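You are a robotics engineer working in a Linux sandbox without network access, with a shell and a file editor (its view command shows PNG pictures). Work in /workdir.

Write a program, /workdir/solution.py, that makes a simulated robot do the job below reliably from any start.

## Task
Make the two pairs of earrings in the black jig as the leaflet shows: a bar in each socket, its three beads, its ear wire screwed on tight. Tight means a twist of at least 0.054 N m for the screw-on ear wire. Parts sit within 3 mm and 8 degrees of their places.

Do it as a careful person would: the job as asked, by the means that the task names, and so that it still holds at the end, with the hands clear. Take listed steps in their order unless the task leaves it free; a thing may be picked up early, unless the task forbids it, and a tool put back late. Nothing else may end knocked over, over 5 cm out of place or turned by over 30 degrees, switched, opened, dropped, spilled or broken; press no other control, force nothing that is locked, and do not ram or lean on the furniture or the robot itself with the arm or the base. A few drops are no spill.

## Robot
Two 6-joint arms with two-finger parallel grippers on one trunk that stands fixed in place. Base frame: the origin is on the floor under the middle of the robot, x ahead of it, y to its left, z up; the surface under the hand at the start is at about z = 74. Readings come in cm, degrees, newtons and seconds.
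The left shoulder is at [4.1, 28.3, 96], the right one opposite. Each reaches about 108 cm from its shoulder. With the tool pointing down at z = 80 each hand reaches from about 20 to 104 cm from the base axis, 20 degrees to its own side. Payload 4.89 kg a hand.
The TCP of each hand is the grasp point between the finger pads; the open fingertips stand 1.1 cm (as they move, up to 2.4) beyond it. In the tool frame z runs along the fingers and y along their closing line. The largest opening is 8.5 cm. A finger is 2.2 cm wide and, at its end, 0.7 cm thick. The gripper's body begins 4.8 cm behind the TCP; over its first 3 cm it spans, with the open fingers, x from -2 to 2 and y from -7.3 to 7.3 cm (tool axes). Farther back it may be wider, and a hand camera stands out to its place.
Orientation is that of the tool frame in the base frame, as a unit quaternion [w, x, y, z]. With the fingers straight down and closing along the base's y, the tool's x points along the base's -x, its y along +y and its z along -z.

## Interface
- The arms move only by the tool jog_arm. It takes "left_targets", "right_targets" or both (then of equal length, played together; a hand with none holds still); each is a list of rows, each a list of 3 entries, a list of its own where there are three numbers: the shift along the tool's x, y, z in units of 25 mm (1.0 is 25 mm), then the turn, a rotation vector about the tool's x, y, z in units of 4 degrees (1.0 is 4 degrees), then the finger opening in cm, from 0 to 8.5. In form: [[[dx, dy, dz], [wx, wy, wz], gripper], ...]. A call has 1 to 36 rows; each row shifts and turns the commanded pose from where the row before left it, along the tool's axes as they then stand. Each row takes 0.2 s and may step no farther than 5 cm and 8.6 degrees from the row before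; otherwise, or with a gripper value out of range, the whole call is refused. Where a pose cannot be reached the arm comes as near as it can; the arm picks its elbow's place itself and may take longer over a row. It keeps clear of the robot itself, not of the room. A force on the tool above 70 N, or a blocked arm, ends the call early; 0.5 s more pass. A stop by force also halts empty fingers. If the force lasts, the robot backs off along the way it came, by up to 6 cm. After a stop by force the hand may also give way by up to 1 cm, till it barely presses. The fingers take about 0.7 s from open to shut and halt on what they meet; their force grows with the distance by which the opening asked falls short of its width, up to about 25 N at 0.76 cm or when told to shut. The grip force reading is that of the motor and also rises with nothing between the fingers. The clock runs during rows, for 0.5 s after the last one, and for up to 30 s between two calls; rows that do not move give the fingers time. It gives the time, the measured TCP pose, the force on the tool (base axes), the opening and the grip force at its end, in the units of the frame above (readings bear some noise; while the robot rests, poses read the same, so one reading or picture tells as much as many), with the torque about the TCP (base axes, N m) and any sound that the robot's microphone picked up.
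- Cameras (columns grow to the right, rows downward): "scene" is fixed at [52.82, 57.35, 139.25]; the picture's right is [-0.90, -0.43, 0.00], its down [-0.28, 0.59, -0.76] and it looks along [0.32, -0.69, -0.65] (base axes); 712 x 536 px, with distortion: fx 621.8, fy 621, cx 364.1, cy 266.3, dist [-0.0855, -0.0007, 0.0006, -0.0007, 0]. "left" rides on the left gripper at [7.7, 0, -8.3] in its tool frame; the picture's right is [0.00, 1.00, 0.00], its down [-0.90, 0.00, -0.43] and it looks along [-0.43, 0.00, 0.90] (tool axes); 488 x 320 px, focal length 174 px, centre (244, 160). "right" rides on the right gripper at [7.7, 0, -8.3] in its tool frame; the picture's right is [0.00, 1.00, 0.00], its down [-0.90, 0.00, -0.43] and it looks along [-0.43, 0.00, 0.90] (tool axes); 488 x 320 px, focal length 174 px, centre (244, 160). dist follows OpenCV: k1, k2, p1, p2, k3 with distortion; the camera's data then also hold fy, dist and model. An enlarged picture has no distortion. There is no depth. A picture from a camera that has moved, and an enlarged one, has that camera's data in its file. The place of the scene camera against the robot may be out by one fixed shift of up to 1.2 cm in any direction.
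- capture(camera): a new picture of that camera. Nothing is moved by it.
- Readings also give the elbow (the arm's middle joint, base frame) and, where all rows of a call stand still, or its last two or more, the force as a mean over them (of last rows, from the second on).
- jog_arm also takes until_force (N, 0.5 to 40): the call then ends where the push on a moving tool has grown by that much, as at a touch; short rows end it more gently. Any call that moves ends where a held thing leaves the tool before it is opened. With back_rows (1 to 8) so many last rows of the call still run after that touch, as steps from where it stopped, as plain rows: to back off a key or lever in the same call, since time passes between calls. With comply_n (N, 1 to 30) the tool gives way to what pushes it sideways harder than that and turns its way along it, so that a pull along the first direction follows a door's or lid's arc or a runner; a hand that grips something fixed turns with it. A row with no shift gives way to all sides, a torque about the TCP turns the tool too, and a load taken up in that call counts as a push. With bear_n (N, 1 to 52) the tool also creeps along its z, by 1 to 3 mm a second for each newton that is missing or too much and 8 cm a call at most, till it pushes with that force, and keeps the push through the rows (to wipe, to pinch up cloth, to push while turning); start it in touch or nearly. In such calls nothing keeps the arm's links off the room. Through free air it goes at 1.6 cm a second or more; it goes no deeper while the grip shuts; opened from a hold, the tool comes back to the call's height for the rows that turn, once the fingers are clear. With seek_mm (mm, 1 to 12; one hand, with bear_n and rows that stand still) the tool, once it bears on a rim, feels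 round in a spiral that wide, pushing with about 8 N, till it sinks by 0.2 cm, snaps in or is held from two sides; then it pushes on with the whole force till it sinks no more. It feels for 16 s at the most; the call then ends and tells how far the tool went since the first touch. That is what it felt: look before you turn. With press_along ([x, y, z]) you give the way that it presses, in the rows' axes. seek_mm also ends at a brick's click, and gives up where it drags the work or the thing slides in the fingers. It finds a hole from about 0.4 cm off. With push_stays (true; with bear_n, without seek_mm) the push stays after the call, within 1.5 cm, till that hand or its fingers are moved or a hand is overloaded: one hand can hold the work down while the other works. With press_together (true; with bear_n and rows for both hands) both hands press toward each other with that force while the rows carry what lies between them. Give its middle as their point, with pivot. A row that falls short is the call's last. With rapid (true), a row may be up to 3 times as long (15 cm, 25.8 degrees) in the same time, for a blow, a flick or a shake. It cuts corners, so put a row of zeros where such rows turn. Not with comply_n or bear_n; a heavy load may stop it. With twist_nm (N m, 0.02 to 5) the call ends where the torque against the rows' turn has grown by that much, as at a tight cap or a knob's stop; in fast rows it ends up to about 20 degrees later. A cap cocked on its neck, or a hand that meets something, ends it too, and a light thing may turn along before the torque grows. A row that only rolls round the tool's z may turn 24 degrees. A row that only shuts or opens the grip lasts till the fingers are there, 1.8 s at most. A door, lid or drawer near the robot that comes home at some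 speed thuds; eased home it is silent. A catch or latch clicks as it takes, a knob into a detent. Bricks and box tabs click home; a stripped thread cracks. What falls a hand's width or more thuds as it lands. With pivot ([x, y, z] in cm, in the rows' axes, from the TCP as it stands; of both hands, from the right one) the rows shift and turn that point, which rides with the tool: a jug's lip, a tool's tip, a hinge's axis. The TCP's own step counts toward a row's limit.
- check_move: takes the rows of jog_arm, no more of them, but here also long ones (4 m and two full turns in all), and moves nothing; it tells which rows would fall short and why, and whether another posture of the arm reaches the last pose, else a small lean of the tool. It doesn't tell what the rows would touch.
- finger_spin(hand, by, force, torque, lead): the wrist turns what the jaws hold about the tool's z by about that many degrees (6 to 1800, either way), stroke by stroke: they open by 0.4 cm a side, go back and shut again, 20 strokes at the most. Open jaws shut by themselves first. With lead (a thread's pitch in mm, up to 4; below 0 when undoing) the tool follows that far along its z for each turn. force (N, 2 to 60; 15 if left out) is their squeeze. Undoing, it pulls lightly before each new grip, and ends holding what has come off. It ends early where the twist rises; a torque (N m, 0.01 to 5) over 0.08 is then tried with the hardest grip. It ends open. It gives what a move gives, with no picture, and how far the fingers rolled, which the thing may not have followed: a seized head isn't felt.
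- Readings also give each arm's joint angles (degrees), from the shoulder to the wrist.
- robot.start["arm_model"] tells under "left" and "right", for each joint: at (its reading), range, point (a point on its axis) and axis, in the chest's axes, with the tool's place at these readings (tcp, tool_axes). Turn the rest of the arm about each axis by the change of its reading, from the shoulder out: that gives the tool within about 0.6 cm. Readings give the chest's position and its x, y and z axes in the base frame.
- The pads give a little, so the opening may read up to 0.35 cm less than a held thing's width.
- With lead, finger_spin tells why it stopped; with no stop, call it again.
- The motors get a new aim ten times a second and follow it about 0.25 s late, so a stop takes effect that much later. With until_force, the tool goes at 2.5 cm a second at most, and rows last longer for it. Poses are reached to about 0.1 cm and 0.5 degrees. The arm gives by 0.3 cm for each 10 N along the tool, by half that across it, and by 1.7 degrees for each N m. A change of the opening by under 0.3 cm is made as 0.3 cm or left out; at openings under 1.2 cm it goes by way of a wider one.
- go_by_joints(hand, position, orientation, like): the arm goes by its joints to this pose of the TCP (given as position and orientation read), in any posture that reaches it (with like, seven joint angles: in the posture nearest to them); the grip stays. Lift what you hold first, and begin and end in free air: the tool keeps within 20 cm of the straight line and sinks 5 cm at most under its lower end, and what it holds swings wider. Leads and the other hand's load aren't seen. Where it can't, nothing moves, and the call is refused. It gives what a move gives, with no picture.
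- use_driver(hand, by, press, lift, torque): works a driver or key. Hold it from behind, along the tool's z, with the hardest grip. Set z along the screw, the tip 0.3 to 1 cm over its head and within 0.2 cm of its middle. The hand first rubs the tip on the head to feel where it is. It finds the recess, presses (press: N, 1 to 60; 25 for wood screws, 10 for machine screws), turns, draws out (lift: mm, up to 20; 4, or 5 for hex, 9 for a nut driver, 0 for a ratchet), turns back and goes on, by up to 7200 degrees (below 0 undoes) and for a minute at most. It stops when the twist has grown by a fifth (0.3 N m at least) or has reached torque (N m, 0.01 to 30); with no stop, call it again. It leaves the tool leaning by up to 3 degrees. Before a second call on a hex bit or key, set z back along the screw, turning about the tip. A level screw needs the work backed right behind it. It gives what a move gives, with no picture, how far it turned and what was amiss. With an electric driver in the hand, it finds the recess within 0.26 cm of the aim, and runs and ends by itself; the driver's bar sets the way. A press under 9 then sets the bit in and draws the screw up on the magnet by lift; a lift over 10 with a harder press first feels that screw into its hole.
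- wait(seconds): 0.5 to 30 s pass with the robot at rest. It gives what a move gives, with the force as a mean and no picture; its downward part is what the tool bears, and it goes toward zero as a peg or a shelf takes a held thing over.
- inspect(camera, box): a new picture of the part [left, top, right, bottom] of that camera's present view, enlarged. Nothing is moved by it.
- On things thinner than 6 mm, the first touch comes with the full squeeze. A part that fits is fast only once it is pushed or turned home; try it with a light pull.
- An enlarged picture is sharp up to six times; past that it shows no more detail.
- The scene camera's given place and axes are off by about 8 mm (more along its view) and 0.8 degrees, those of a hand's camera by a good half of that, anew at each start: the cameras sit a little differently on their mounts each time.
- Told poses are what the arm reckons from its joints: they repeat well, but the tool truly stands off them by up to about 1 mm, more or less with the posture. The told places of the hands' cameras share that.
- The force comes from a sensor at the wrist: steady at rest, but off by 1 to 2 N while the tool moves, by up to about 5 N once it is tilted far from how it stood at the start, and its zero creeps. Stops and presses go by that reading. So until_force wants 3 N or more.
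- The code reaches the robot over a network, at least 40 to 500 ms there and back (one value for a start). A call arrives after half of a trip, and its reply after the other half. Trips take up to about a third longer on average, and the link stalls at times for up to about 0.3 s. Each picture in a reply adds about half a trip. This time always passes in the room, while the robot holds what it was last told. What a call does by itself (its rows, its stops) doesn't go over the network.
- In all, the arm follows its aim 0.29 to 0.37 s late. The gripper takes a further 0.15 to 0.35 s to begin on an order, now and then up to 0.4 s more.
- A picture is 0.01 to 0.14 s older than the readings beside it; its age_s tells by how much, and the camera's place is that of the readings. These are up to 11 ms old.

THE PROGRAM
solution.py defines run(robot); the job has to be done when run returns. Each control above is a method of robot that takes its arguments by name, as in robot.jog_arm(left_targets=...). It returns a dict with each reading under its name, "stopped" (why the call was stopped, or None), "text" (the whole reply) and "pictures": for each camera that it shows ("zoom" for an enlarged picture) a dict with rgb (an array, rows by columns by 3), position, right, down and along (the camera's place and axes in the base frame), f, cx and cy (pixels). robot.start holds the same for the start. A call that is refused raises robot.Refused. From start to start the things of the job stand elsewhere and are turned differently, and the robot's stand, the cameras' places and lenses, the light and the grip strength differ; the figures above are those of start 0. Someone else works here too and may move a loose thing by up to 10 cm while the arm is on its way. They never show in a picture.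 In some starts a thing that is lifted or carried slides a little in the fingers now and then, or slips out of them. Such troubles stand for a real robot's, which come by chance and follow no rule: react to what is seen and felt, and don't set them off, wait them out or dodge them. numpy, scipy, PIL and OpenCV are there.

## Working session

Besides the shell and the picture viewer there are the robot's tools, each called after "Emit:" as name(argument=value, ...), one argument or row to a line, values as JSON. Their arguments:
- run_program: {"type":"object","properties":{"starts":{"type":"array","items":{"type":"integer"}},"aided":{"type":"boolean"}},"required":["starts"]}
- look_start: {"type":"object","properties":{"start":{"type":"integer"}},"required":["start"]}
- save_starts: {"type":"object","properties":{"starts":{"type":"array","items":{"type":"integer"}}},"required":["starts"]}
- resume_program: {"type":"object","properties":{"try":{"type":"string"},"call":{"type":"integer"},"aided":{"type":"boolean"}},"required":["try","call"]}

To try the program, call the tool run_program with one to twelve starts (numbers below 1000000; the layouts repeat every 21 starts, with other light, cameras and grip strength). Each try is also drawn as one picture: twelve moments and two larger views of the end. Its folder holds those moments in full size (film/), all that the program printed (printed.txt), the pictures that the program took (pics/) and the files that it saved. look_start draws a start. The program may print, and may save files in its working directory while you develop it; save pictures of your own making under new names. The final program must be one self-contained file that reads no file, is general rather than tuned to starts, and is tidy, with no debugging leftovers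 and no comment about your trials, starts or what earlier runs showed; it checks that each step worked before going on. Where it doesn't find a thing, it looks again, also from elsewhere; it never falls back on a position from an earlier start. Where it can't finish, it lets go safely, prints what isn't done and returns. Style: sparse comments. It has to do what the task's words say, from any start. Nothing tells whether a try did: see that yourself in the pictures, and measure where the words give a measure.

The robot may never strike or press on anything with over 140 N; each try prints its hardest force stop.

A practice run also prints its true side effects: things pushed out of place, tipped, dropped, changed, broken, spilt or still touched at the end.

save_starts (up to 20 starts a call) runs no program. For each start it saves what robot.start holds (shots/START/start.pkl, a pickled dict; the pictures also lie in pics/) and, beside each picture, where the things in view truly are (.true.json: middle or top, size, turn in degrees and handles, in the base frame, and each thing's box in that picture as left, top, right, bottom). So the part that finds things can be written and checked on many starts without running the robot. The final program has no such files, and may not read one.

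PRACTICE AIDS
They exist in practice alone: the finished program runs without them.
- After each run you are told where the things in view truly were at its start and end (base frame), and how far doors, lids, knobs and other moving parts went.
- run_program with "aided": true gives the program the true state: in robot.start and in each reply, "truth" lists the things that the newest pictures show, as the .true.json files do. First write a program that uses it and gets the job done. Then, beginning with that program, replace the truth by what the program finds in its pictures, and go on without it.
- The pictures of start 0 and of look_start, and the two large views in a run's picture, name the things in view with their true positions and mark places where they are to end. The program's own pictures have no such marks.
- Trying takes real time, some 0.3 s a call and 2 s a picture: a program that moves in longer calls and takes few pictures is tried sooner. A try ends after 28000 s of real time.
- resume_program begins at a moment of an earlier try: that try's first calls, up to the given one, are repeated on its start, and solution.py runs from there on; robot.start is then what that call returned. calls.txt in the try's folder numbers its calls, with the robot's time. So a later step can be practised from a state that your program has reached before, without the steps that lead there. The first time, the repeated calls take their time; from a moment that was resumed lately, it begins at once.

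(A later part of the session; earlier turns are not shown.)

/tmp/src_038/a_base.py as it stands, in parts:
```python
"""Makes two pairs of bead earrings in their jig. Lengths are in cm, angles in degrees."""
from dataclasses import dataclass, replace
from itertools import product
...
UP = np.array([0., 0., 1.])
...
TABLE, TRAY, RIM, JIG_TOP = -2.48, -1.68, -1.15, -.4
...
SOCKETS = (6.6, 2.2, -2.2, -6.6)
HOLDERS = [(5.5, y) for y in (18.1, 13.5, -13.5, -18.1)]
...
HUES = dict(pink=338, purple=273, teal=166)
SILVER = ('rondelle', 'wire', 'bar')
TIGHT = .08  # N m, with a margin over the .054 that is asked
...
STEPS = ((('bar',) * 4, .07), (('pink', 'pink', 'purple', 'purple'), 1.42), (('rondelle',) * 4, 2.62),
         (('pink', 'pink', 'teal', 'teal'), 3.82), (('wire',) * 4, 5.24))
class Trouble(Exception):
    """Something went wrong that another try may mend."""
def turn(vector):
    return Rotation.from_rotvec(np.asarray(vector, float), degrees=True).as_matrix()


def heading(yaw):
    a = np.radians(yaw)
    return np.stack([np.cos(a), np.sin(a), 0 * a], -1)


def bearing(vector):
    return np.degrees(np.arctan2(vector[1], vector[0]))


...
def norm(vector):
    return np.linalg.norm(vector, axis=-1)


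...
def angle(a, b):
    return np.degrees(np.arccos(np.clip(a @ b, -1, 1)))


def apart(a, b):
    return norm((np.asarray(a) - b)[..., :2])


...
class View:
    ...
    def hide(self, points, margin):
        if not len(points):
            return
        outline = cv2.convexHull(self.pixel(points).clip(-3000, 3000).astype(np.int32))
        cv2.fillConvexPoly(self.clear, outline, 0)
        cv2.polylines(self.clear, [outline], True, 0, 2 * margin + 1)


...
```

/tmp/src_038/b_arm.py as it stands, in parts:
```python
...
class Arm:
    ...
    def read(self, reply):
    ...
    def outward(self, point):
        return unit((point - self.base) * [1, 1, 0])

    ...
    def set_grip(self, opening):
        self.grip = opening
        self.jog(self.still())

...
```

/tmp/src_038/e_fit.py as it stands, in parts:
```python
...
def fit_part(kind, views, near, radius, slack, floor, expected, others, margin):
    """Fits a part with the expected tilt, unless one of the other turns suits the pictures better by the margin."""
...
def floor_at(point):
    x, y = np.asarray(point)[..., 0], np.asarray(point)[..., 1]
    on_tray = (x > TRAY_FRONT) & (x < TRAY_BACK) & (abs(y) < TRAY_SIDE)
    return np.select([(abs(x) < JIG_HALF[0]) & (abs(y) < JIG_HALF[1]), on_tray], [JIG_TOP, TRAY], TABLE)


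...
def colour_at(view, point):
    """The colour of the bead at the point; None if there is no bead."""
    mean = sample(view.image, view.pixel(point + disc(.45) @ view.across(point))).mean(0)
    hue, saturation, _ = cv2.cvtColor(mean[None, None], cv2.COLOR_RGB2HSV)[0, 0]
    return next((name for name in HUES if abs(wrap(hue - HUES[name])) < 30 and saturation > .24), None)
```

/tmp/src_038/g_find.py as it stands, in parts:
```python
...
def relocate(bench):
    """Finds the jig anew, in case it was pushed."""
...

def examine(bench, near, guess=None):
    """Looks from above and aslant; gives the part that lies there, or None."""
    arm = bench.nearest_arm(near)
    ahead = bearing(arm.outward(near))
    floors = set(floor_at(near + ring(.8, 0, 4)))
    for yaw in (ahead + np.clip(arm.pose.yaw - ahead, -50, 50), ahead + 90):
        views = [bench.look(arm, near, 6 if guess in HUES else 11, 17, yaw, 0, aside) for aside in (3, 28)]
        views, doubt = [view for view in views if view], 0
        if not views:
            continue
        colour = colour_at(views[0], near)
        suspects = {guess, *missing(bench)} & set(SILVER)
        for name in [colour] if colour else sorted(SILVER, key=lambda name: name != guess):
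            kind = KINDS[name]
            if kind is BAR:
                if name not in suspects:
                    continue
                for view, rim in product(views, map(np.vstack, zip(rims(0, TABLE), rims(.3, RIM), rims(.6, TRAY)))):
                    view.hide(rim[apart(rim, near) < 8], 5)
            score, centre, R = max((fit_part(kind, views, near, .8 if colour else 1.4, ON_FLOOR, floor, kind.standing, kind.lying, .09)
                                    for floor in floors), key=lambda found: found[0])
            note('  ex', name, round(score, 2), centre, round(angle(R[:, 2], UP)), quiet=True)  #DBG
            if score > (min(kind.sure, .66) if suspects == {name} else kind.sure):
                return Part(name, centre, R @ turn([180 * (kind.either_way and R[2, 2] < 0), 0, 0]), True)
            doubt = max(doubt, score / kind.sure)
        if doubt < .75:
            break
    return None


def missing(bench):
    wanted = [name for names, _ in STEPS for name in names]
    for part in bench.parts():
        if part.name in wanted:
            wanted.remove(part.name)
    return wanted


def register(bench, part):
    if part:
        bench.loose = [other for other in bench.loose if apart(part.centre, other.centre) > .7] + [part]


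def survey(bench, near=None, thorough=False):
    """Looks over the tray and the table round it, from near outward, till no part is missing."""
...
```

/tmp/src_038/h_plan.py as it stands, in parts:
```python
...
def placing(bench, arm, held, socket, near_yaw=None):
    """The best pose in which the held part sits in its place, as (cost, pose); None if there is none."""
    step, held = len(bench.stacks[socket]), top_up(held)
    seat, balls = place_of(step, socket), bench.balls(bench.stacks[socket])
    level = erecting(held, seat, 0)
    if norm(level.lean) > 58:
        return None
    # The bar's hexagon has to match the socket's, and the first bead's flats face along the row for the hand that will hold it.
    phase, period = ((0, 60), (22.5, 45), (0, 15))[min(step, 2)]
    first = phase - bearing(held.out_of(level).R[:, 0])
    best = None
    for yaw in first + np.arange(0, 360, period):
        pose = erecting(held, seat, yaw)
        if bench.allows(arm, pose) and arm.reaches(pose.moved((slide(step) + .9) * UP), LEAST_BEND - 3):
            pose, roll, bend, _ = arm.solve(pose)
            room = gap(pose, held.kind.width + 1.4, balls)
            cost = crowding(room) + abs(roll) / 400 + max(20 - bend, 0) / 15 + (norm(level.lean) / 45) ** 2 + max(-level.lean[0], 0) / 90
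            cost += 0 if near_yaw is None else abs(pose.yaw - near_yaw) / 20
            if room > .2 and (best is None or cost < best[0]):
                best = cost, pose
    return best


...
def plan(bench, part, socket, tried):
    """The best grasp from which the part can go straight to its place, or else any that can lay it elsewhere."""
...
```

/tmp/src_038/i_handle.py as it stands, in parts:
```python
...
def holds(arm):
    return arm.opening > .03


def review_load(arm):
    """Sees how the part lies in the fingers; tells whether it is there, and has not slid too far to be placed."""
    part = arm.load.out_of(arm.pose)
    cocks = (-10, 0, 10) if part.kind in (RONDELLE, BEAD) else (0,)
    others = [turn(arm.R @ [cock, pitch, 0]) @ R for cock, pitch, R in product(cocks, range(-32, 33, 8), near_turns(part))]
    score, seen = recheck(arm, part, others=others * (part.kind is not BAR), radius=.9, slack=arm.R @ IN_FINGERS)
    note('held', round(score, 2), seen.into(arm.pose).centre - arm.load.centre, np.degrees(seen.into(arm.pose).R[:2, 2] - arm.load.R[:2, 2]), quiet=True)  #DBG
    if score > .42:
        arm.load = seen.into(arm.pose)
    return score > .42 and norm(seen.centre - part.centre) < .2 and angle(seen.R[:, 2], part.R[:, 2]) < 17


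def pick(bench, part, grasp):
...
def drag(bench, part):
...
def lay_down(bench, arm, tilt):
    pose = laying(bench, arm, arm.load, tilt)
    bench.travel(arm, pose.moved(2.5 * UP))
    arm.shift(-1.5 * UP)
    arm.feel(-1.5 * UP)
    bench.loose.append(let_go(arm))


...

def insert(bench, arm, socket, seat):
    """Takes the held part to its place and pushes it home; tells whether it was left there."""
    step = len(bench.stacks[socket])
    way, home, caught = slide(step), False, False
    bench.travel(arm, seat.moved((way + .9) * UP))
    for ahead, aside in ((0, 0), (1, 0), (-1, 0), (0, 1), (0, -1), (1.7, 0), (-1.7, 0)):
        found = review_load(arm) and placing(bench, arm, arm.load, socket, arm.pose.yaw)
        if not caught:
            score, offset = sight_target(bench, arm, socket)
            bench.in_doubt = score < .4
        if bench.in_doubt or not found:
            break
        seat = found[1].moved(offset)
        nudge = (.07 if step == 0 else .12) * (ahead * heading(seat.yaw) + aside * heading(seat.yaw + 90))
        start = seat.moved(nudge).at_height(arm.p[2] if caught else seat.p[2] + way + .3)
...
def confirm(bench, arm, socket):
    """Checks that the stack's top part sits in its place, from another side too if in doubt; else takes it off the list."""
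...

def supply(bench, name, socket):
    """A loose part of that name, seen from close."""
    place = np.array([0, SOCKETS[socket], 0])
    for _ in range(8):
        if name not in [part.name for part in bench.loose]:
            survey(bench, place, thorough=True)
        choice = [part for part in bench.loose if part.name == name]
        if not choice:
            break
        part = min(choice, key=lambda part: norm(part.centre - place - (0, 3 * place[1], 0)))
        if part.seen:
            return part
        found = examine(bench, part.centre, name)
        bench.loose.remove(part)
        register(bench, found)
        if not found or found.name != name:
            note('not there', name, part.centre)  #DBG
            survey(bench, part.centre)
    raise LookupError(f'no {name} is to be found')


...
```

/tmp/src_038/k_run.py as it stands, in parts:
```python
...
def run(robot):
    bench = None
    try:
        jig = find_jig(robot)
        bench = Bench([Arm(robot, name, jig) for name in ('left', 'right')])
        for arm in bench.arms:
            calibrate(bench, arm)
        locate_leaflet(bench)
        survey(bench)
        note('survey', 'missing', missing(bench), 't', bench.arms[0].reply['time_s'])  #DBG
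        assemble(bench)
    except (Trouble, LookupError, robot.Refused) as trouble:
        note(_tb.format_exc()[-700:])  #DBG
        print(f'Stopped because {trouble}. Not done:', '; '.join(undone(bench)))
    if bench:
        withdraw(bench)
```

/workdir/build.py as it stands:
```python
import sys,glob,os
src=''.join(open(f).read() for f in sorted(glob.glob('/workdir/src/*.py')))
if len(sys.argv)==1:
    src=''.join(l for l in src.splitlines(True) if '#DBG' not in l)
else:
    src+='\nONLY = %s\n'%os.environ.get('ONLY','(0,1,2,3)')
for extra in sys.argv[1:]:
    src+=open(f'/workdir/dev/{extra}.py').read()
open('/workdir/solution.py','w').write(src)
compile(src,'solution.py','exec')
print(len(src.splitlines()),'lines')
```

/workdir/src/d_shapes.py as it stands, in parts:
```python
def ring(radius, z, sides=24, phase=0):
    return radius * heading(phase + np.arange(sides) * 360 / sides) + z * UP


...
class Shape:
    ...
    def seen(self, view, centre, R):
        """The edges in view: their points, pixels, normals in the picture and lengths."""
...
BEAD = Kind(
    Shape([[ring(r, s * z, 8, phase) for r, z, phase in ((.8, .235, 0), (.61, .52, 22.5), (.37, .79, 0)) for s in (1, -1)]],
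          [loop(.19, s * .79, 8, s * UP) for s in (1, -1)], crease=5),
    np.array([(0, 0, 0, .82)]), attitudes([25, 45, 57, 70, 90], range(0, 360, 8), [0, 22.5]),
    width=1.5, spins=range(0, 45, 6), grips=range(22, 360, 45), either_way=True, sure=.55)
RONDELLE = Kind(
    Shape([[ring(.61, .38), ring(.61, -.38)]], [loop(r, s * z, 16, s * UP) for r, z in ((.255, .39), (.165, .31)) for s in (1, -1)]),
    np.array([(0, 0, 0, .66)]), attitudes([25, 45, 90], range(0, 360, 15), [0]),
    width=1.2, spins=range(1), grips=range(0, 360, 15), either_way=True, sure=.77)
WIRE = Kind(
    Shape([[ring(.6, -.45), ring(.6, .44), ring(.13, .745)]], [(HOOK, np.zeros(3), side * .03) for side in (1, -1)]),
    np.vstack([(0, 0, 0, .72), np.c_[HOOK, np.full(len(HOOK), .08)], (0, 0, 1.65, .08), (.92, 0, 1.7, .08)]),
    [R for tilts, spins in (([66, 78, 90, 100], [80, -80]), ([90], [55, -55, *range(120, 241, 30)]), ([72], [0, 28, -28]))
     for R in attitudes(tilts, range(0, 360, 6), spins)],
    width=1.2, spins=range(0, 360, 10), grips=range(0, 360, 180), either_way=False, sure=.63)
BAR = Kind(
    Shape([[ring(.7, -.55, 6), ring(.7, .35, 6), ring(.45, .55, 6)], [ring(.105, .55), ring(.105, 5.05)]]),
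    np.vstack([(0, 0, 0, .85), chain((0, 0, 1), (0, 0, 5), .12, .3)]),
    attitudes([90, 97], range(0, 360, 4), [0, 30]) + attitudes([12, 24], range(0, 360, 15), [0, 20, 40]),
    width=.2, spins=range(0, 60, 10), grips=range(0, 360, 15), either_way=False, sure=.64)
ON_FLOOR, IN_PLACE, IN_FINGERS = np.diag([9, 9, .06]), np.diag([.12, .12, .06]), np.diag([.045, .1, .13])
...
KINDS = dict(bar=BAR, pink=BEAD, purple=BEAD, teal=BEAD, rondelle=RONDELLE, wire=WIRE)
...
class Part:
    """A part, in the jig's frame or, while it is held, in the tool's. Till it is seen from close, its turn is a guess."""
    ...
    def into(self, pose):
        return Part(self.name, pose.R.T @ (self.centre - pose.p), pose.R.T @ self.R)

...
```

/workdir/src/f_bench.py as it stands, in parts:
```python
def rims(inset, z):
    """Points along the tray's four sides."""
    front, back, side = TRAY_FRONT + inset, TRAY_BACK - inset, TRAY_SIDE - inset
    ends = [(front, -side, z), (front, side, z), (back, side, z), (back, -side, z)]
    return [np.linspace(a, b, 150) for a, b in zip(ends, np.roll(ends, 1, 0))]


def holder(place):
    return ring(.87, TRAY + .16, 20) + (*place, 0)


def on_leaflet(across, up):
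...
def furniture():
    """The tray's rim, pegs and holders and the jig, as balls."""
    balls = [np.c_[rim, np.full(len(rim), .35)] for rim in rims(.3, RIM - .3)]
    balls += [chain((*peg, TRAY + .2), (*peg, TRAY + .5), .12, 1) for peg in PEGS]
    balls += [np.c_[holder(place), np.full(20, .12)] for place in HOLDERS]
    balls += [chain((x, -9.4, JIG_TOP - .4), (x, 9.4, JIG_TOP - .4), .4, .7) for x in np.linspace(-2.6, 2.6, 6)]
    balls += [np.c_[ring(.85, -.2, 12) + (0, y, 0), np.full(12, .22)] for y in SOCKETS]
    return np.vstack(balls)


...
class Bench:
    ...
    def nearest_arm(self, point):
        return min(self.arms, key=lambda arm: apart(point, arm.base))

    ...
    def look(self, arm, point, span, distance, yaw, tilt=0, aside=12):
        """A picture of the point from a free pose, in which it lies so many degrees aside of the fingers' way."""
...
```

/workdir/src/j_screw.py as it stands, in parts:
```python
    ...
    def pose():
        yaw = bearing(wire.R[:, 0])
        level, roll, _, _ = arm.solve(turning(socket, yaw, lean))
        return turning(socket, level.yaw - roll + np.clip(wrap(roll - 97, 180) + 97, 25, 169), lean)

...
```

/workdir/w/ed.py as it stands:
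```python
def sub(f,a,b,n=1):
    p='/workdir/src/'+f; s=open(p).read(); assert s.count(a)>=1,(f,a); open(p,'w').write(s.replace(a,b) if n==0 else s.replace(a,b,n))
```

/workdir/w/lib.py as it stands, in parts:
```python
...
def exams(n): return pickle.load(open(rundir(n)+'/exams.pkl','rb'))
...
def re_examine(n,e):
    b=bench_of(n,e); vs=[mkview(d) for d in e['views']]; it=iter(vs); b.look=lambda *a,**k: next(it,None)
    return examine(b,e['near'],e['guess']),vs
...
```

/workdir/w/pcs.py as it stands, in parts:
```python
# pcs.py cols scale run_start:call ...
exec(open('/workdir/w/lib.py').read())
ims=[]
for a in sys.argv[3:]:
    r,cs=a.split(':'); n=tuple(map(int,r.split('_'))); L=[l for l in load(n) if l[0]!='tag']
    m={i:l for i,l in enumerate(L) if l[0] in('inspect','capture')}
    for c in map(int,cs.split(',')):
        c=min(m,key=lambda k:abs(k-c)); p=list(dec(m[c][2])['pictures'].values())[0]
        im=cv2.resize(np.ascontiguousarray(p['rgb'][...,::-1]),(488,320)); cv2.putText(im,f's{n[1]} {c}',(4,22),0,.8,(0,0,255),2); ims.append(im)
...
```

```bash
cd /workdir; python3 - <<'E'
exec(open('/workdir/w/ed.py').read())
sub('f_bench.py', """def holder(place):
    return ring(.87, TRAY + .16, 20) + (*place, 0)
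""", '''def holder(place):
    """The four circles that bound a bar's holder."""
    return np.array([ring(radius, z, 20) + (*place, 0) for radius, z in product((.76, .98), (TRAY, TRAY + .28))])
''')
sub('f_bench.py', "np.c_[holder(place), np.full(20, .12)]", "np.c_[holder(place).mean(0), np.full(20, .13)]")
s=open('/workdir/src/g_find.py').read()
a=s.index('def examine('); b=s.index('def missing(')
s=s[:a]+'''def without_lookalikes(view, near, kind):
    """The view without the edges that could pass for the part's: the rim for a bar, the holders for a round thing."""
    view = deepcopy(view)
    if kind is BAR:
        for rim in map(np.vstack, zip(rims(0, TABLE), rims(.3, RIM), rims(.6, TRAY))):
            view.hide(rim[apart(rim, near) < 8], 5)
    elif kind is not BEAD:
        for circles, k in product(map(holder, HOLDERS), range(20)):
            view.hide(np.vstack(circles[:, [k - 1, k]]), 2)
    return view


def examine(bench, near, guess=None):
    """Looks from above and aslant; gives the part that lies there, or None."""
    arm = bench.nearest_arm(near)
    ahead, floors = bearing(arm.outward(near)), set(floor_at(near + ring(.8, 0, 4)))
    suspects = {guess, *missing(bench)} & set(SILVER)
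    names = sorted(suspects | {'rondelle', 'wire'}, key=lambda name: (name != guess, name not in suspects, SILVER.index(name)))
    distance = 20 if 'bar' in missing(bench) else 17  # a lost bar may be standing there
    for yaw in (ahead + np.clip(arm.pose.yaw - ahead, -50, 50), ahead + 90):
        views = [bench.look(arm, near, 6 if guess in HUES else 11, distance, yaw, 0, aside) for aside in (3, 28)]
        views, doubt = [view for view in views if view], 0
        if not views:
            continue
        colour = colour_at(views[0], near)
        for name in [colour] if colour else names:
            kind = KINDS[name]
            plain = [without_lookalikes(view, near, kind) for view in views]
            score, centre, R = max((fit_part(kind, plain, near, .8 if colour else 1.4, ON_FLOOR, floor, kind.standing, kind.lying, .09)
                                    for floor in floors), key=lambda found: found[0])
            note('  ex', name, round(score, 2), centre, round(angle(R[:, 2], UP)), quiet=True)  #DBG
            if score > (min(kind.sure, .66) if suspects == {name} else kind.sure):
                return Part(name, centre, R @ turn([180 * (kind.either_way and R[2, 2] < 0), 0, 0]), True)
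            doubt = max(doubt, score / kind.sure)
        if doubt < .75:
            break
    return None


'''+s[b:]
open('/workdir/src/g_find.py','w').write(s)
sub('a_base.py','from dataclasses','from copy import deepcopy\nfrom dataclasses')
sub('a_base.py',"SILVER = ('rondelle', 'wire', 'bar')","SILVER = ('bar', 'rondelle', 'wire')")
E
cat > w/t_ex3.py <<'E'
# re-run examine on the recorded views; prints the scores and the differences
exec(open('/workdir/w/lib.py').read())
for a in sys.argv[1:]:
    n=tuple(map(int,a.split('_')))
    for e in exams(n):
        if e['guess'] in HUES and e['got'] and e['got'][0] in HUES: continue
        notes=[]
        def note(*a,**k): notes.append(f'{a[1][:4]} {a[2]:.2f}/{a[4]}')
        t=time.time(); p,vs=re_examine(n,e); old=e['got']
        same=(p is None)==(old is None) and (p is None or p.name==old[0] and norm(p.centre-old[1])<.15)
        print(a,e['call'],e['guess'],e['near'][:2].round(1),'SAME' if same else 'DIFF',old and old[0],'->',p and (p.name,p.centre.round(1).tolist()),'|',' '.join(notes),f'{time.time()-t:.0f}s',flush=True)
E
export OMP_NUM_THREADS=1 OPENBLAS_NUM_THREADS=1; cat w/log1.txt w/log2.txt | wc -l
python3 w/t_ex3.py 38_27 38_0 > w/o1.txt 2>&1 & python3 w/t_ex3.py 38_15 > w/o2.txt 2>&1; wait; cut -c1-200 w/o1.txt w/o2.txt
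```

```text
11
38_27 43 None [-14.2 -25.3] SAME rondelle -> ('rondelle', [-14.0, -25.1, -1.3]) | rond 0.96/0 1s
38_27 49 None [-13.7 -11.8] SAME wire -> ('wire', [-13.3, -11.9, -1.1]) | rond 0.69/88 wire 0.78/89 7s
38_27 53 None [-12.5  -2.9] SAME rondelle -> ('rondelle', [-12.1, -2.8, -1.4]) | rond 0.74/0 wire 0.50/0 rond 0.80/0 6s
38_27 61 None [-15.3  -7.2] SAME wire -> ('wire', [-14.9, -7.2, -1.1]) | rond 0.60/52 wire 0.73/91 7s
38_27 65 None [-16.4 -15.9] SAME wire -> ('wire', [-15.9, -16.0, -1.1]) | rond 0.64/91 wire 0.79/88 6s
38_27 73 None [  1.7 -10.8] SAME wire -> ('wire', [1.6, -10.7, -1.1]) | rond 0.64/91 wire 0.82/88 6s
38_27 88 None [-8.4 21.2] SAME rondelle -> ('rondelle', [-8.2, 20.9, -1.3]) | rond 0.83/0 1s
38_27 92 None [-1.6 28.5] SAME rondelle -> ('rondelle', [-1.5, 28.6, -2.1]) | rond 0.95/0 0s
38_27 96 bar [ 5.5 18.1] SAME bar -> ('bar', [5.4, 18.1, -1.2]) | bar 0.75/0 4s
38_27 114 bar [ 5.5 13.5] SAME bar -> ('bar', [5.5, 13.5, -1.1]) | bar 0.75/0 5s
38_27 126 bar [ 5.5 13.5] DIFF None -> ('bar', [5.2, 13.6, -1.0]) | bar 0.61/0 rond 0.57/24 wire 0.48/0 bar 0.73/17 16s
38_27 163 bar [  5.5 -13.5] SAME bar -> ('bar', [5.5, -13.5, -1.2]) | bar 0.73/0 3s
38_27 181 bar [  5.5 -18.1] SAME bar -> ('bar', [5.6, -18.1, -1.1]) | bar 0.76/0 3s
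38_27 201 None [-2.4 -9.2] SAME None -> None | bar 0.53/93 rond 0.49/90 wire 0.58/91 bar 0.49/90 rond 0.51/93 wire 0.56/87 35s
38_27 211 None [  2.7 -16. ] SAME wire -> ('wire', [3.0, -16.6, -1.1]) | bar 0.40/87 rond 0.61/90 wire 0.73/88 6s
38_27 215 None [  4.7 -12.9] SAME None -> None | bar 0.37/12 rond 0.72/23 wire 0.54/0 bar 0.36/0 rond 0.60/0 wire 0.49/0 12s
38_27 223 None [  6.  -13.5] SAME None -> None | bar 0.29/0 rond 0.68/93 wire 0.54/0 bar 0.35/0 rond 0.60/0 wire 0.54/0 12s
38_27 231 None [  6.  -18.1] SAME None -> None | bar 0.40/97 rond 0.74/90 wire 0.55/0 bar 0.35/0 rond 0.67/23 wire 0.53/0 13s
38_27 239 None [  4.7 -17.6] DIFF None -> ('rondelle', [5.4, -18.1, -1.1]) | bar 0.39/0 rond 0.87/94 3s
38_27 247 None [ 1.9 -9.1] SAME None -> None | bar 0.41/92 rond 0.52/86 wire 0.40/0 12s
38_27 254 None [ 5.5 12.9] DIFF None -> ('bar', [5.2, 13.7, -1.0]) | bar 0.67/12 2s
38_27 258 None [ 4.7 14.1] DIFF wire -> ('bar', [4.8, 13.8, -0.9]) | bar 0.51/13 rond 0.50/99 wire 0.60/74 bar 0.67/94 9s
38_27 266 None [ 4.6 17.6] SAME rondelle -> ('rondelle', [5.4, 18.0, -1.3]) | bar 0.39/0 rond 0.78/0 2s
38_27 270 None [2.2 9. ] SAME wire -> ('wire', [1.4, 7.6, 0.3]) | bar 0.45/90 rond 0.43/94 wire 0.60/74 bar 0.61/83 rond 0.42/92 wire 0.66/74 10s
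38_27 285 None [  5.9 -17.7] DIFF None -> ('rondelle', [5.3, -17.9, -1.1]) | bar 0.42/92 rond 0.78/90 2s
38_27 293 None [  5.8 -18.9] SAME None -> None | bar 0.31/0 rond 0.73/26 wire 0.52/0 bar 0.47/93 rond 0.66/18 wire 0.43/0 11s
38_27 349 None [  6.1 -18.9] DIFF None -> ('rondelle', [5.5, -18.2, -1.0]) | bar 0.41/13 rond 0.80/91 2s
38_27 367 None [  6.2 -13.3] DIFF None -> ('rondelle', [5.5, -13.6, -1.2]) | bar 0.31/0 rond 0.80/87 2s
38_27 375 None [  5.8 -18.6] SAME None -> None | bar 0.26/0 rond 0.71/86 wire 0.62/0 bar 0.43/94 rond 0.67/17 wire 0.54/0 11s
38_27 388 None [ 1.4 15.6] SAME None -> None | bar 0.40/97 rond 0.40/91 wire 0.43/71 6s
38_27 413 None [  5.5 -14. ] SAME None -> None | bar 0.41/11 rond 0.57/0 wire 0.54/0 bar 0.36/0 rond 0.64/0 wire 0.51/0 12s
38_27 421 None [  5.7 -18.5] SAME None -> None | bar 0.26/0 rond 0.69/95 wire 0.53/0 bar 0.44/92 rond 0.69/25 wire 0.51/0 11s
38_27 429 None [  4.9 -17.3] DIFF None -> ('rondelle', [5.4, -18.1, -1.0]) | bar 0.39/0 rond 0.79/89 2s
38_27 437 None [  5.4 -12.6] DIFF None -> ('rondelle', [4.7, -13.2, -1.4]) | bar 0.31/0 rond 0.80/89 2s
38_0 39 None [  0.6 -18.6] SAME wire -> ('wire', [0.5, -18.1, -1.3]) | rond 0.48/0 wire 0.72/0 3s
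38_0 45 None [-12.2 -19.4] SAME wire -> ('wire', [-12.4, -19.0, -1.1]) | rond 0.47/0 wire 0.80/90 2s
38_0 53 None [-13.3  -9.4] SAME rondelle -> ('rondelle', [-13.1, -9.4, -1.3]) | rond 0.91/0 0s
38_0 57 None [-15.9  -3.3] SAME rondelle -> ('rondelle', [-15.7, -3.3, -1.3]) | rond 0.88/0 0s
38_0 61 None [-14.5  -7.3] SAME wire -> ('wire', [-14.4, -7.3, -1.1]) | rond 0.63/49 wire 0.85/88 2s
38_0 67 None [ -7.4 -10.7] SAME rondelle -> ('rondelle', [-7.2, -10.8, -1.3]) | rond 0.89/0 0s
38_0 80 None [-15.6   4.9] SAME rondelle -> ('rondelle', [-15.4, 4.8, -1.3]) | rond 0.89/0 0s
38_0 88 None [-0.7 23.8] SAME wire -> ('wire', [-0.4, 23.3, -1.1]) | wire 0.80/89 2s
38_0 92 bar [ 5.5 18.1] SAME bar -> ('bar', [5.5, 18.1, -1.1]) | bar 0.75/0 2s
38_0 110 bar [ 5.5 13.5] SAME bar -> ('bar', [5.5, 13.5, -1.1]) | bar 0.73/0 2s
38_0 134 bar [  5.5 -13.5] SAME bar -> ('bar', [5.5, -13.5, -1.2]) | bar 0.78/0 2s
38_0 153 bar [  5.5 -18.1] SAME bar -> ('bar', [5.5, -18.1, -1.2]) | bar 0.78/0 2s
38_0 294 rondelle [-9.5  0.1] SAME rondelle -> ('rondelle', [-9.4, 0.1, -1.3]) | rond 0.88/0 0s
38_15 41 None [-10.8 -19.7] SAME rondelle -> ('rondelle', [-10.9, -19.3, -1.2]) | rond 0.91/0 1s
38_15 47 None [-16.4 -20.2] SAME wire -> ('wire', [-16.0, -19.8, -1.1]) | rond 0.69/87 wire 0.77/90 4s
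38_15 53 None [-16.5 -14.3] SAME rondelle -> ('rondelle', [-16.3, -14.6, -1.2]) | rond 0.83/0 1s
38_15 57 None [-12.1   0.8] SAME wire -> ('wire', [-11.6, 1.4, -1.1]) | rond 0.62/90 wire 0.84/87 6s
38_15 62 None [-19.2   0.4] SAME wire -> ('wire', [-19.0, 1.5, -1.9]) | rond 0.74/88 wire 0.86/89 6s
38_15 78 None [-16.4  14.1] SAME rondelle -> ('rondelle', [-15.9, 14.3, -1.3]) | rond 0.86/0 1s
38_15 84 None [-12.2  30.8] SAME rondelle -> ('rondelle', [-11.9, 30.8, -2.1]) | rond 0.93/0 1s
38_15 92 None [ 6.6 28. ] SAME wire -> ('wire', [6.8, 27.8, -1.8]) | wire 0.76/67 5s
38_15 96 bar [ 5.5 18.1] SAME bar -> ('bar', [5.5, 18.1, -1.2]) | bar 0.75/0 4s
38_15 115 bar [ 5.5 13.5] SAME bar -> ('bar', [5.5, 13.5, -1.2]) | bar 0.74/0 4s
38_15 133 bar [  5.5 -13.5] SAME bar -> ('bar', [5.5, -13.5, -1.1]) | bar 0.76/0 3s
38_15 152 bar [  5.5 -18.1] SAME bar -> ('bar', [5.5, -18.1, -1.1]) | bar 0.73/0 3s
38_15 516 wire [-12.   -6.1] SAME wire -> ('wire', [-12.3, -6.2, -1.1]) | wire 0.74/88 3s
38_15 540 wire [-12.  -0.] SAME wire -> ('wire', [-12.1, -0.2, -1.1]) | wire 0.78/88 6s
38_15 635 wire [-9.5 -0. ] DIFF None -> ('wire', [-10.2, 0.2, -1.0]) | wire 0.73/65 3s
38_15 645 None [-10.2  -0.4] DIFF None -> ('wire', [-10.3, 0.2, -1.0]) | wire 0.67/70 4s
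38_15 656 None [-10.  -0.] DIFF None -> ('wire', [-10.2, 0.2, -1.0]) | wire 0.75/69 6s
38_15 708 wire [-9.4 -2.9] SAME wire -> ('wire', [-9.4, -3.0, -1.1]) | wire 0.72/86 5s
38_15 789 None [-10.2  -0.4] DIFF None -> ('wire', [-10.2, 0.2, -1.1]) | wire 0.68/68 4s
38_15 799 None [  5.9 -13.7] DIFF None -> ('wire', [5.4, -13.5, -1.5]) | wire 0.66/0 4s
38_15 807 None [  4.7 -17.6] DIFF None -> ('rondelle', [5.4, -18.1, -1.1]) | wire 0.45/0 rond 0.78/85 4s
38_15 815 None [  5.9 -18.3] SAME None -> None | wire 0.46/0 rond 0.54/0 6s
38_15 823 None [  4.8 -13. ] DIFF None -> ('rondelle', [5.4, -13.6, -1.1]) | wire 0.53/0 rond 0.83/91 6s
38_15 834 None [ 6.  13.5] DIFF None -> ('wire', [5.4, 13.5, -1.5]) | wire 0.70/0 3s
38_15 842 None [ 5.9 17.5] DIFF None -> ('rondelle', [5.4, 18.1, -1.1]) | wire 0.52/0 rond 0.78/91 3s
38_15 850 None [ 4.8 17.5] SAME None -> None | wire 0.55/0 rond 0.69/0 wire 0.44/0 rond 0.63/92 6s
38_15 860 None [-10.1  -0.1] DIFF None -> ('wire', [-10.3, 0.2, -1.0]) | wire 0.69/68 3s
38_15 869 None [-10.4   1.1] DIFF None -> ('wire', [-10.3, 0.2, -0.9]) | wire 0.60/68 rond 0.58/92 wire 0.66/67 6s
38_15 883 None [  5.5 -17.7] SAME None -> None | wire 0.63/0 rond 0.63/0 wire 0.48/0 rond 0.54/0 6s
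38_15 939 None [  5.3 -17.8] SAME None -> None | wire 0.53/0 rond 0.68/94 wire 0.52/0 rond 0.63/0 6s
38_15 947 None [  6.1 -18.9] SAME None -> None | wire 0.48/0 rond 0.66/27 wire 0.44/0 rond 0.64/19 7s
38_15 963 None [-10.   -0.5] DIFF None -> ('wire', [-10.3, 0.2, -1.0]) | wire 0.69/66 3s
38_15 971 None [-2.  -0.4] SAME None -> None | wire 0.56/90 rond 0.50/88 wire 0.49/75 rond 0.64/90 7s
38_15 981 None [  5.  -18.2] DIFF None -> ('rondelle', [5.3, -18.2, -1.3]) | wire 0.47/0 rond 0.80/89 4s
38_15 989 None [  5.  -13.3] SAME None -> None | wire 0.54/0 rond 0.75/85 wire 0.52/0 rond 0.56/0 6s
38_15 997 None [  6.2 -13.2] SAME None -> None | wire 0.60/0 rond 0.73/93 wire 0.52/0 rond 0.63/0 6s
38_15 1008 None [ 5.3 18.3] SAME None -> None | wire 0.59/0 rond 0.76/91 wire 0.44/0 rond 0.67/89 6s
38_15 1016 None [ 5.1 13.7] SAME None -> None | wire 0.59/0 rond 0.74/86 wire 0.44/0 rond 0.59/45 6s
38_15 1024 None [ 6.1 12.8] DIFF None -> ('wire', [5.4, 13.4, -1.5]) | wire 0.63/0 3s
38_15 1034 None [-9.8  0.1] DIFF None -> ('wire', [-10.3, 0.2, -1.0]) | wire 0.65/67 3s
38_15 1052 None [ 5.8 18.9] SAME None -> None | wire 0.58/0 rond 0.63/0 wire 0.52/0 rond 0.57/0 6s
38_15 1063 None [  5.3 -17.7] SAME None -> None | wire 0.59/0 rond 0.72/90 wire 0.50/0 rond 0.62/0 6s
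38_15 1071 None [  5.9 -18.9] SAME None -> None | wire 0.53/0 rond 0.73/89 wire 0.46/0 rond 0.70/90 6s
38_15 1087 None [-10.   -0.1] DIFF None -> ('wire', [-10.3, 0.2, -0.9]) | wire 0.65/68 3s
38_15 1093 None [  5.5 -14. ] DIFF rondelle -> None | wire 0.56/0 rond 0.64/0 3s
38_15 1097 None [  5.7 -18.5] DIFF None -> ('rondelle', [5.6, -18.2, -1.0]) | wire 0.63/0 rond 0.65/0 wire 0.46/0 rond 0.80/87 6s
38_15 1105 None [  5.  -17.3] DIFF None -> ('wire', [5.5, -18.2, -1.5]) | wire 0.64/0 3s
38_15 1116 None [ 5.3 18.6] SAME None -> None | wire 0.57/0 rond 0.72/0 wire 0.45/0 rond 0.52/0 6s
38_15 1124 None [ 5.7 17.3] SAME None -> None | wire 0.58/0 rond 0.72/88 wire 0.54/0 rond 0.72/86 6s
38_15 1132 None [ 4.8 13.6] DIFF None -> ('rondelle', [4.7, 13.9, -1.3]) | wire 0.59/0 rond 0.72/0 wire 0.47/0 rond 0.82/90 6s
38_15 1142 None [-9.6  0.7] DIFF None -> ('wire', [-10.3, 0.3, -0.9]) | wire 0.66/64 2s
38_15 1146 None [-10.3  -0.3] DIFF None -> ('wire', [-10.3, 0.2, -1.0]) | wire 0.67/71 2s
38_15 1164 None [ 5.2 19. ] SAME None -> None | wire 0.57/0 rond 0.63/0 wire 0.47/0 rond 0.56/0 5s
```

```bash
cd /workdir; python3 - <<'E'
exec(open('/workdir/w/ed.py').read())
sub('f_bench.py', '''def holder(place):
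    """The four circles that bound a bar's holder."""
    return np.array([ring(radius, z, 20) + (*place, 0) for radius, z in product((.76, .98), (TRAY, TRAY + .28))])


''','')
sub('f_bench.py', "np.c_[holder(place).mean(0), np.full(20, .13)]", "np.c_[ring(.87, TRAY + .14, 20) + (*place, 0), np.full(20, .13)]")
s=open('/workdir/src/g_find.py').read()
a=s.index('def without_lookalikes('); b=s.index('def missing(')
s=s[:a]+'''def identify(name, views, near):
    """A score and the part, if one of that name lay there."""
    kind = KINDS[name]
    if kind is BAR:
        views = deepcopy(views)
        for view, rim in product(views, map(np.vstack, zip(rims(0, TABLE), rims(.3, RIM), rims(.6, TRAY)))):
            view.hide(rim[apart(rim, near) < 8], 5)
    score, centre, R = max((fit_part(kind, views, near, .8 if kind is BEAD else 1.4, ON_FLOOR, floor, kind.standing, kind.lying, .09)
                            for floor in set(floor_at(near + ring(.8, 0, 4)))), key=lambda found: found[0])
    # The rings of the holders and sockets look much like a cap or a rondelle.
    ringed = min(apart(HOLDERS, centre[:2])) < 1.1 or min(apart([(0, y) for y in SOCKETS], centre[:2])) < 2
    note('  ex', name, round(score, 2), centre, round(angle(R[:, 2], UP)), ringed * 'ringed', quiet=True)  #DBG
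    return (score - ringed * {WIRE: .07, RONDELLE: .14}.get(kind, 0),
            Part(name, centre, R @ turn([180 * (kind.either_way and R[2, 2] < 0), 0, 0]), True))


def examine(bench, near, guess=None):
    """Looks from above and aslant; gives the part that lies there, or None."""
    arm = bench.nearest_arm(near)
    ahead, suspects = bearing(arm.outward(near)), {guess, *missing(bench)} & set(SILVER)
    names = sorted(suspects | {'rondelle', 'wire'}, key=lambda name: (name != guess, name not in suspects, SILVER.index(name)))
    distance = 20 if 'bar' in missing(bench) else 17  # a lost bar may be standing there
    for yaw in (ahead + np.clip(arm.pose.yaw - ahead, -50, 50), ahead + 90):
        views = [bench.look(arm, near, 6 if guess in HUES else 11, distance, yaw, 0, aside) for aside in (3, 28)]
        views, found = [view for view in views if view], []
        if not views:
            continue
        colour = colour_at(views[0], near)
        for name in [colour] if colour else names:
            score, part = identify(name, views, near)
            if score > part.kind.sure:
                return part
            found.append((score, part))
        for score, part in found:
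            if suspects == {part.name} and score > .66:
                return part
        if all(score < .75 * part.kind.sure for score, part in found):
            break
    return None


'''+s[b:]
open('/workdir/src/g_find.py','w').write(s)

s=open('/workdir/src/i_handle.py').read()
a=s.index('def supply(')
s=s[:a]+'''def look_again(bench, part):
    """Brings the list up to date where the part was last; tells whether it is still there."""
    if part not in bench.loose:
        bench.loose.append(part)
    found = examine(bench, part.centre, part.name)
    bench.loose.remove(part)
    register(bench, found)
    return found and found.name == part.name


def supply(bench, name, socket, tried):
    """A loose part of that name, seen from close; one that has failed again and again comes last."""
    place = np.array([0, SOCKETS[socket], 0])
    for _ in range(8):
        if name not in [part.name for part in bench.loose]:
            survey(bench, place, thorough=True)
        choice = [part for part in bench.loose if part.name == name]
        if not choice:
            break
        part = min(choice, key=lambda part: (sum(apart(part.centre, pose.p) < 2.5 for pose in tried) // 3,
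                                             norm(part.centre - place - (0, 3 * place[1], 0))))
        if part.seen:
            return part
        if not look_again(bench, part):
            note('not there', name, part.centre)  #DBG
            survey(bench, part.centre)
    raise LookupError(f'no {name} is to be found')


def add_part(bench, socket):
    name, tried, leeway = STEPS[len(bench.stacks[socket])][0][socket], [], .27
    for _ in range(14):
        part = supply(bench, name, socket, tried)
        grasp = plan(bench, part, socket, tried)
        if grasp is None:
            drag(bench, part)
            continue
        arm, tilt = grasp.arm, grasp.pose.lean @ heading(grasp.pose.yaw)
        note('plan', name, socket, arm.name, part.centre, f'lies {angle(part.R[:, 2], UP):.0f} tilt {tilt:.0f}', part.into(grasp.pose).centre, grasp.opening, f'{grasp.cost:.1f}', grasp.seat and (round(grasp.seat.yaw), round(norm(grasp.seat.lean))), 't', arm.reply['time_s'], quiet=bool(grasp.seat))  #DBG
        try:
            pick(bench, part, grasp)
            if grasp.seat and insert(bench, arm, socket, grasp.seat, leeway):
                if confirm(bench, arm, socket):
                    return
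                raise Trouble(f'the {name} did not stay in its place')
            note('LAY DOWN', name, socket)  #DBG
            lay_down(bench, arm, tilt)
            leeway += .07 * bool(grasp.seat)
            if bench.in_doubt:
                relocate(bench)
                bench.in_doubt = False
                if bench.stacks[socket] and not confirm(bench, arm, socket):
                    return
        except Trouble:
            note('TROUBLE', name, socket, _tb.format_exc().splitlines()[-1], arm.reply['stopped'], arm.opening)  #DBG
            tried.append(grasp.pose)
            if arm.load:
                arm.set_grip(0)
                if holds(arm):
                    lay_down(bench, arm, tilt)
            arm.load, hand = None, arm.p
            if name in missing(bench):
                look_again(bench, part)
            survey(bench, hand)
    raise LookupError(f'the {name} would not go into its place')
'''
open('/workdir/src/i_handle.py','w').write(s)
sub('i_handle.py','def review_load(arm):','def review_load(arm, leeway=.27):')
sub('i_handle.py','norm(seen.centre - part.centre) < .2 and','norm(seen.centre - part.centre) < leeway and')
sub('i_handle.py','def insert(bench, arm, socket, seat):','def insert(bench, arm, socket, seat, leeway):')
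sub('i_handle.py','found = review_load(arm) and','found = review_load(arm, leeway) and')
sub('h_plan.py','if norm(level.lean) > 58:','if norm(level.lean) > (56 if near_yaw is None else 60):')
E
export OMP_NUM_THREADS=1 OPENBLAS_NUM_THREADS=1
python3 w/t_ex3.py 38_27 38_13 38_12 > w/o1.txt 2>&1 & python3 w/t_ex3.py 38_15 38_23 > w/o2.txt 2>&1; wait; grep -hv SAME w/o1.txt w/o2.txt | cut -c1-200;  grep -h "SAME None" w/o1.txt w/o2.txt | grep -v '\[ *[456]\.[0-9]* *-\?1[2-9]' | cut -c1-200
```

```text
Traceback (most recent call last):
  File "/workdir/w/t_ex3.py", line 9, in <module>
    t=time.time(); p,vs=re_examine(n,e); old=e['got']
                        ~~~~~~~~~~^^^^^
  File "<string>", line 74, in re_examine
  File "/workdir/src/g_find.py", line 105, in examine
    score, part = identify(name, views, near)
                  ~~~~~~~~^^^^^^^^^^^^^^^^^^^
  File "/workdir/src/g_find.py", line 87, in identify
    note('  ex', name, round(score, 2), centre, round(angle(R[:, 2], UP)), ringed * 'ringed', quiet=True)  #DBG
                                                                           ~~~~~~~^~~~~~~~~~
TypeError: can't multiply sequence by non-int of type 'numpy.bool'
Traceback (most recent call last):
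  File "/workdir/w/t_ex3.py", line 9, in <module>
    t=time.time(); p,vs=re_examine(n,e); old=e['got']
                        ~~~~~~~~~~^^^^^
  File "<string>", line 74, in re_examine
  File "/workdir/src/g_find.py", line 105, in examine
    score, part = identify(name, views, near)
                  ~~~~~~~~^^^^^^^^^^^^^^^^^^^
  File "/workdir/src/g_find.py", line 87, in identify
    note('  ex', name, round(score, 2), centre, round(angle(R[:, 2], UP)), ringed * 'ringed', quiet=True)  #DBG
                                                                           ~~~~~~~^~~~~~~~~~
TypeError: can't multiply sequence by non-int of type 'numpy.bool'
```

```bash
cd /workdir; sed -i "s/ringed \* 'ringed'/ringed/" src/g_find.py
export OMP_NUM_THREADS=1 OPENBLAS_NUM_THREADS=1
timeout 570 python3 w/t_ex3.py 38_27 38_13 38_12 > w/o1.txt 2>&1 & timeout 570 python3 w/t_ex3.py 38_15 38_23 > w/o2.txt 2>&1; wait; grep -hv SAME w/o1.txt w/o2.txt | cut -c1-200;  grep -h "SAME None" w/o1.txt w/o2.txt | grep -v '\[ *[456]\.[0-9]* *-\?1[2-9]' | cut -c1-200
```

```text
38_27 126 bar [ 5.5 13.5] DIFF None -> ('bar', [5.2, 13.6, -1.0]) | bar 0.61/0 rond 0.51/0 wire 0.58/0 bar 0.73/17 8s
38_27 254 None [ 5.5 12.9] DIFF None -> ('bar', [5.2, 13.7, -1.0]) | bar 0.67/12 2s
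38_27 258 None [ 4.7 14.1] DIFF wire -> ('bar', [4.8, 13.8, -0.9]) | bar 0.51/13 rond 0.47/0 wire 0.59/64 bar 0.67/94 8s
38_27 266 None [ 4.6 17.6] DIFF rondelle -> None | bar 0.39/0 rond 0.78/25 wire 0.59/0 6s
38_27 270 None [2.2 9. ] DIFF wire -> None | bar 0.45/90 rond 0.43/94 wire 0.60/74 bar 0.61/83 rond 0.42/92 wire 0.66/74 11s
38_15 635 wire [-9.5 -0. ] DIFF None -> ('wire', [-10.2, 0.2, -1.0]) | wire 0.73/65 3s
38_15 645 None [-10.2  -0.4] DIFF None -> ('wire', [-10.3, 0.2, -1.0]) | wire 0.67/70 4s
38_15 656 None [-10.  -0.] DIFF None -> ('wire', [-10.2, 0.2, -1.0]) | wire 0.75/69 3s
38_15 789 None [-10.2  -0.4] DIFF None -> ('wire', [-10.2, 0.2, -1.1]) | wire 0.68/68 3s
38_15 860 None [-10.1  -0.1] DIFF None -> ('wire', [-10.3, 0.2, -1.0]) | wire 0.69/68 3s
38_15 869 None [-10.4   1.1] DIFF None -> ('wire', [-10.3, 0.2, -0.9]) | wire 0.60/68 rond 0.58/92 wire 0.66/67 6s
38_15 963 None [-10.   -0.5] DIFF None -> ('wire', [-10.3, 0.2, -1.0]) | wire 0.69/66 4s
38_15 1034 None [-9.8  0.1] DIFF None -> ('wire', [-10.3, 0.2, -1.0]) | wire 0.65/67 3s
38_15 1087 None [-10.   -0.1] DIFF None -> ('wire', [-10.3, 0.2, -0.9]) | wire 0.65/68 3s
38_15 1093 None [  5.5 -14. ] DIFF rondelle -> None | wire 0.49/0 rond 0.79/32 3s
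38_15 1142 None [-9.6  0.7] DIFF None -> ('wire', [-10.3, 0.3, -0.9]) | wire 0.66/64 3s
38_15 1146 None [-10.3  -0.3] DIFF None -> ('wire', [-10.3, 0.2, -1.0]) | wire 0.67/71 3s
38_27 201 None [-2.4 -9.2] SAME None -> None | bar 0.53/93 rond 0.49/90 wire 0.58/91 bar 0.49/90 rond 0.51/93 wire 0.56/87 24s
38_27 247 None [ 1.9 -9.1] SAME None -> None | bar 0.41/92 rond 0.52/86 wire 0.40/0 12s
38_27 388 None [ 1.4 15.6] SAME None -> None | bar 0.40/97 rond 0.40/91 wire 0.43/71 5s
38_13 67 None [-9.6 -6.1] SAME None -> None | wire 0.48/88 rond 0.35/92 wire 0.29/94 rond 0.05/0 6s
38_13 79 None [-10.9  -6.2] SAME None -> None | wire 0.33/87 rond 0.14/42 3s
38_15 971 None [-2.  -0.4] SAME None -> None | wire 0.56/90 rond 0.50/88 wire 0.49/75 rond 0.64/90 7s
38_23 389 pink [-9.6  0.1] SAME None -> None | rond 0.11/0 wire 0.25/92 3s
38_23 527 teal [-14.6 -25.4] SAME None -> None | rond 0.39/92 wire 0.37/72 3s
38_23 776 wire [-11.2 -13. ] SAME None -> None | wire 0.19/0 rond 0.17/0 3s
```

```bash
cd /workdir; awk '$1>=55 && $1<=125' runs/038_start13/notes.txt | cut -c1-130 | grep -E 'spot|survey'; grep -E 'plan wire|spot.*wire' runs/038_start13/notes.txt | cut -c1-100; python3 w/pcs.py 3 .9 38_13:69,71,73,75,81,83
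```

```text
57 spot [-12.4 -10.4] None rondelle
61 spot [-18.2  -6. ] None wire
67 spot [ -3.  -14.7] None rondelle
75 spot [-9.6 -6.1] None None
79 spot [-10.7  -2.4] None wire
83 spot [-10.9  -6.2] None None
92 spot [-13.9   3. ] pink pink
92 spot [-21.5  14.5] teal teal
92 spot [-14.4  18.1] pink pink
96 spot [-18.7   8.1] None wire
100 spot [-10.8  21.2] pink pink
102 spot [ 9.6 28.7] pink pink
102 survey missing ['wire'] t 121.9
61 spot [-18.2  -6. ] None wire
79 spot [-10.7  -2.4] None wire
96 spot [-18.7   8.1] None wire
427 plan wire 0 left [-18.55   7.62  -1.67] lies 77 tilt 0 [-0.36 -0.85  2.25] 4.333999116998544 2.3
445 plan wire 0 left [-10.05   3.74  -1.23] lies 0 tilt 0 [0.   0.   2.06] 2.5 1.2 (-15, 0) t 638.7
466 plan wire 0 left [-11.93   6.28  -1.22] lies 0 tilt 0 [0.   0.   2.06] 2.5 0.9 (-15, 0) t 672.8
542 plan wire 1 left [-10.33  -2.31  -1.11] lies 88 tilt -36 [-0.8   0.    2.06] 2.5 4.5 (0, 52) t 8
648 plan wire 2 right [-18.41  -5.84  -1.92] lies 87 tilt 0 [-0.48  1.    1.89] 3.628476449059664 4.
666 plan wire 2 right [-9.45 -3.01 -1.12] lies 84 tilt -28 [-0.5   0.    2.18] 2.5 4.3 (15, 56) t 11
686 plan wire 2 right [-11.97  -0.19  -1.09] lies 87 tilt -36 [-0.8   0.    2.06] 2.5 4.4 (16, 51) t
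771 spot [ -4.8 -11.2] None wire
771 plan wire 3 right [ -5.76 -11.11  -1.12] lies 90 tilt -36 [-0.8  -0.    2.06] 2.5 4.2 (14, 54) t
```

View /workdir/w/m1.png

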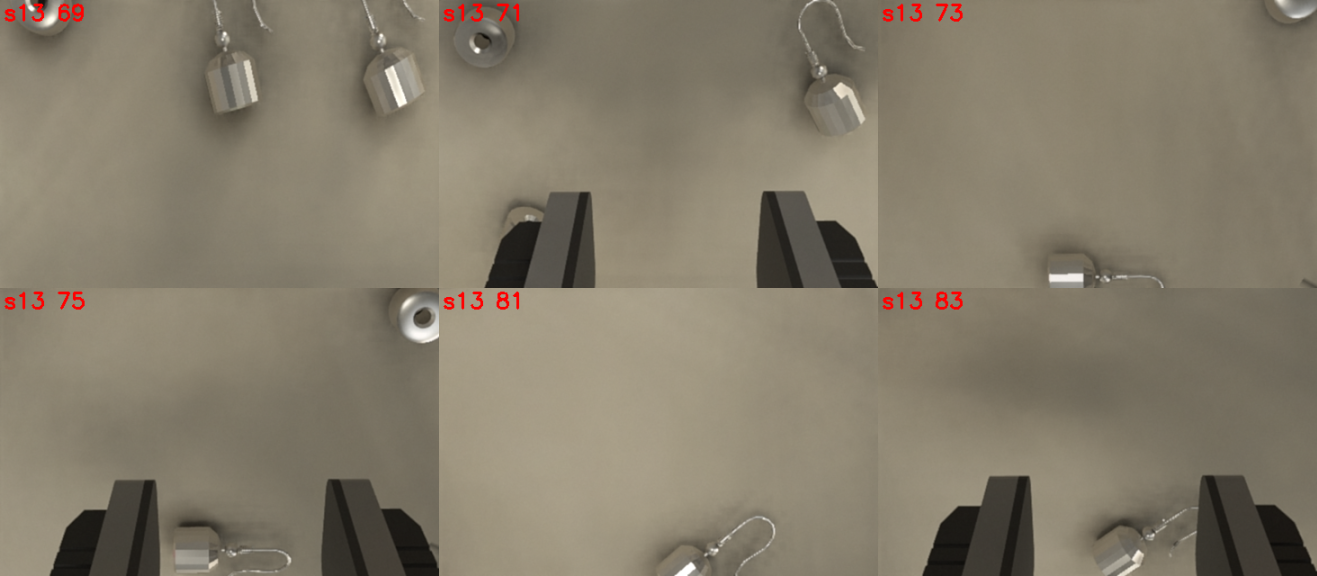

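```bash
cd /workdir; python3 - <<'E'
exec(open('/workdir/w/ed.py').read())
sub('k_run.py',"""        survey(bench)
""","""        survey(bench)
        survey(bench, np.zeros(3))
""")
import re,glob,collections
C=collections.defaultdict(list)
for d in sorted(glob.glob('runs/038_*')):
    cur=None
    for l in open(d+'/notes.txt'):
        w=l.split()
        if len(w)>2 and w[1]=='plan': cur=[]; C[w[2] if w[2] in('bar','wire','rondelle') else 'bead'].append((d[14:],w[0],cur))
        elif len(w)>4 and w[1]=='push' and w[2] not in('True','False'): cur.append(float(w[4]))
for k,v in C.items():
    print(k,collections.Counter(len(c) for _,_,c in v)); print('   ',[(s,n,c) for s,n,c in v if len(c)>1])
E
```

```text
bar Counter({1: 43, 0: 3, 2: 2, 3: 2})
    [('0', '114', [0.26, 0.01]), ('0', '157', [0.32, 0.29, 0.05]), ('12', '123', [0.33, 0.34, 0.03]), ('12', '171', [0.28, 0.04])]
bead Counter({1: 86, 0: 16, 3: 1, 2: 1})
    [('13', '402', [2.05, 2.1, 0.02]), ('20', '370', [2.05, -0.1])]
rondelle Counter({1: 44, 0: 4})
    []
wire Counter({1: 36, 0: 27, 2: 7})
    [('0', '520', [0.34, 0.11]), ('13', '686', [0.33, 0.16]), ('20', '467', [0.34, 0.12]), ('20', '555', [0.34, 0.15]), ('23', '693', [0.28, 0.09]), ('31', '466', [0.34, 0.13]), ('31', '563', [0.31, 0.07])]
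```

```bash
cd /workdir; python3 build.py wrap && python3 -m pyflakes solution.py 2>/dev/null | head; python3 -c "import ast;ast.parse(open('solution.py').read())"; rm -rf /tmp/src_039; cp -r src /tmp/src_039; df -h /workdir | tail -1
```

```text
1574 lines
/dev/vda        252G  5.7G   76G   8% /
```

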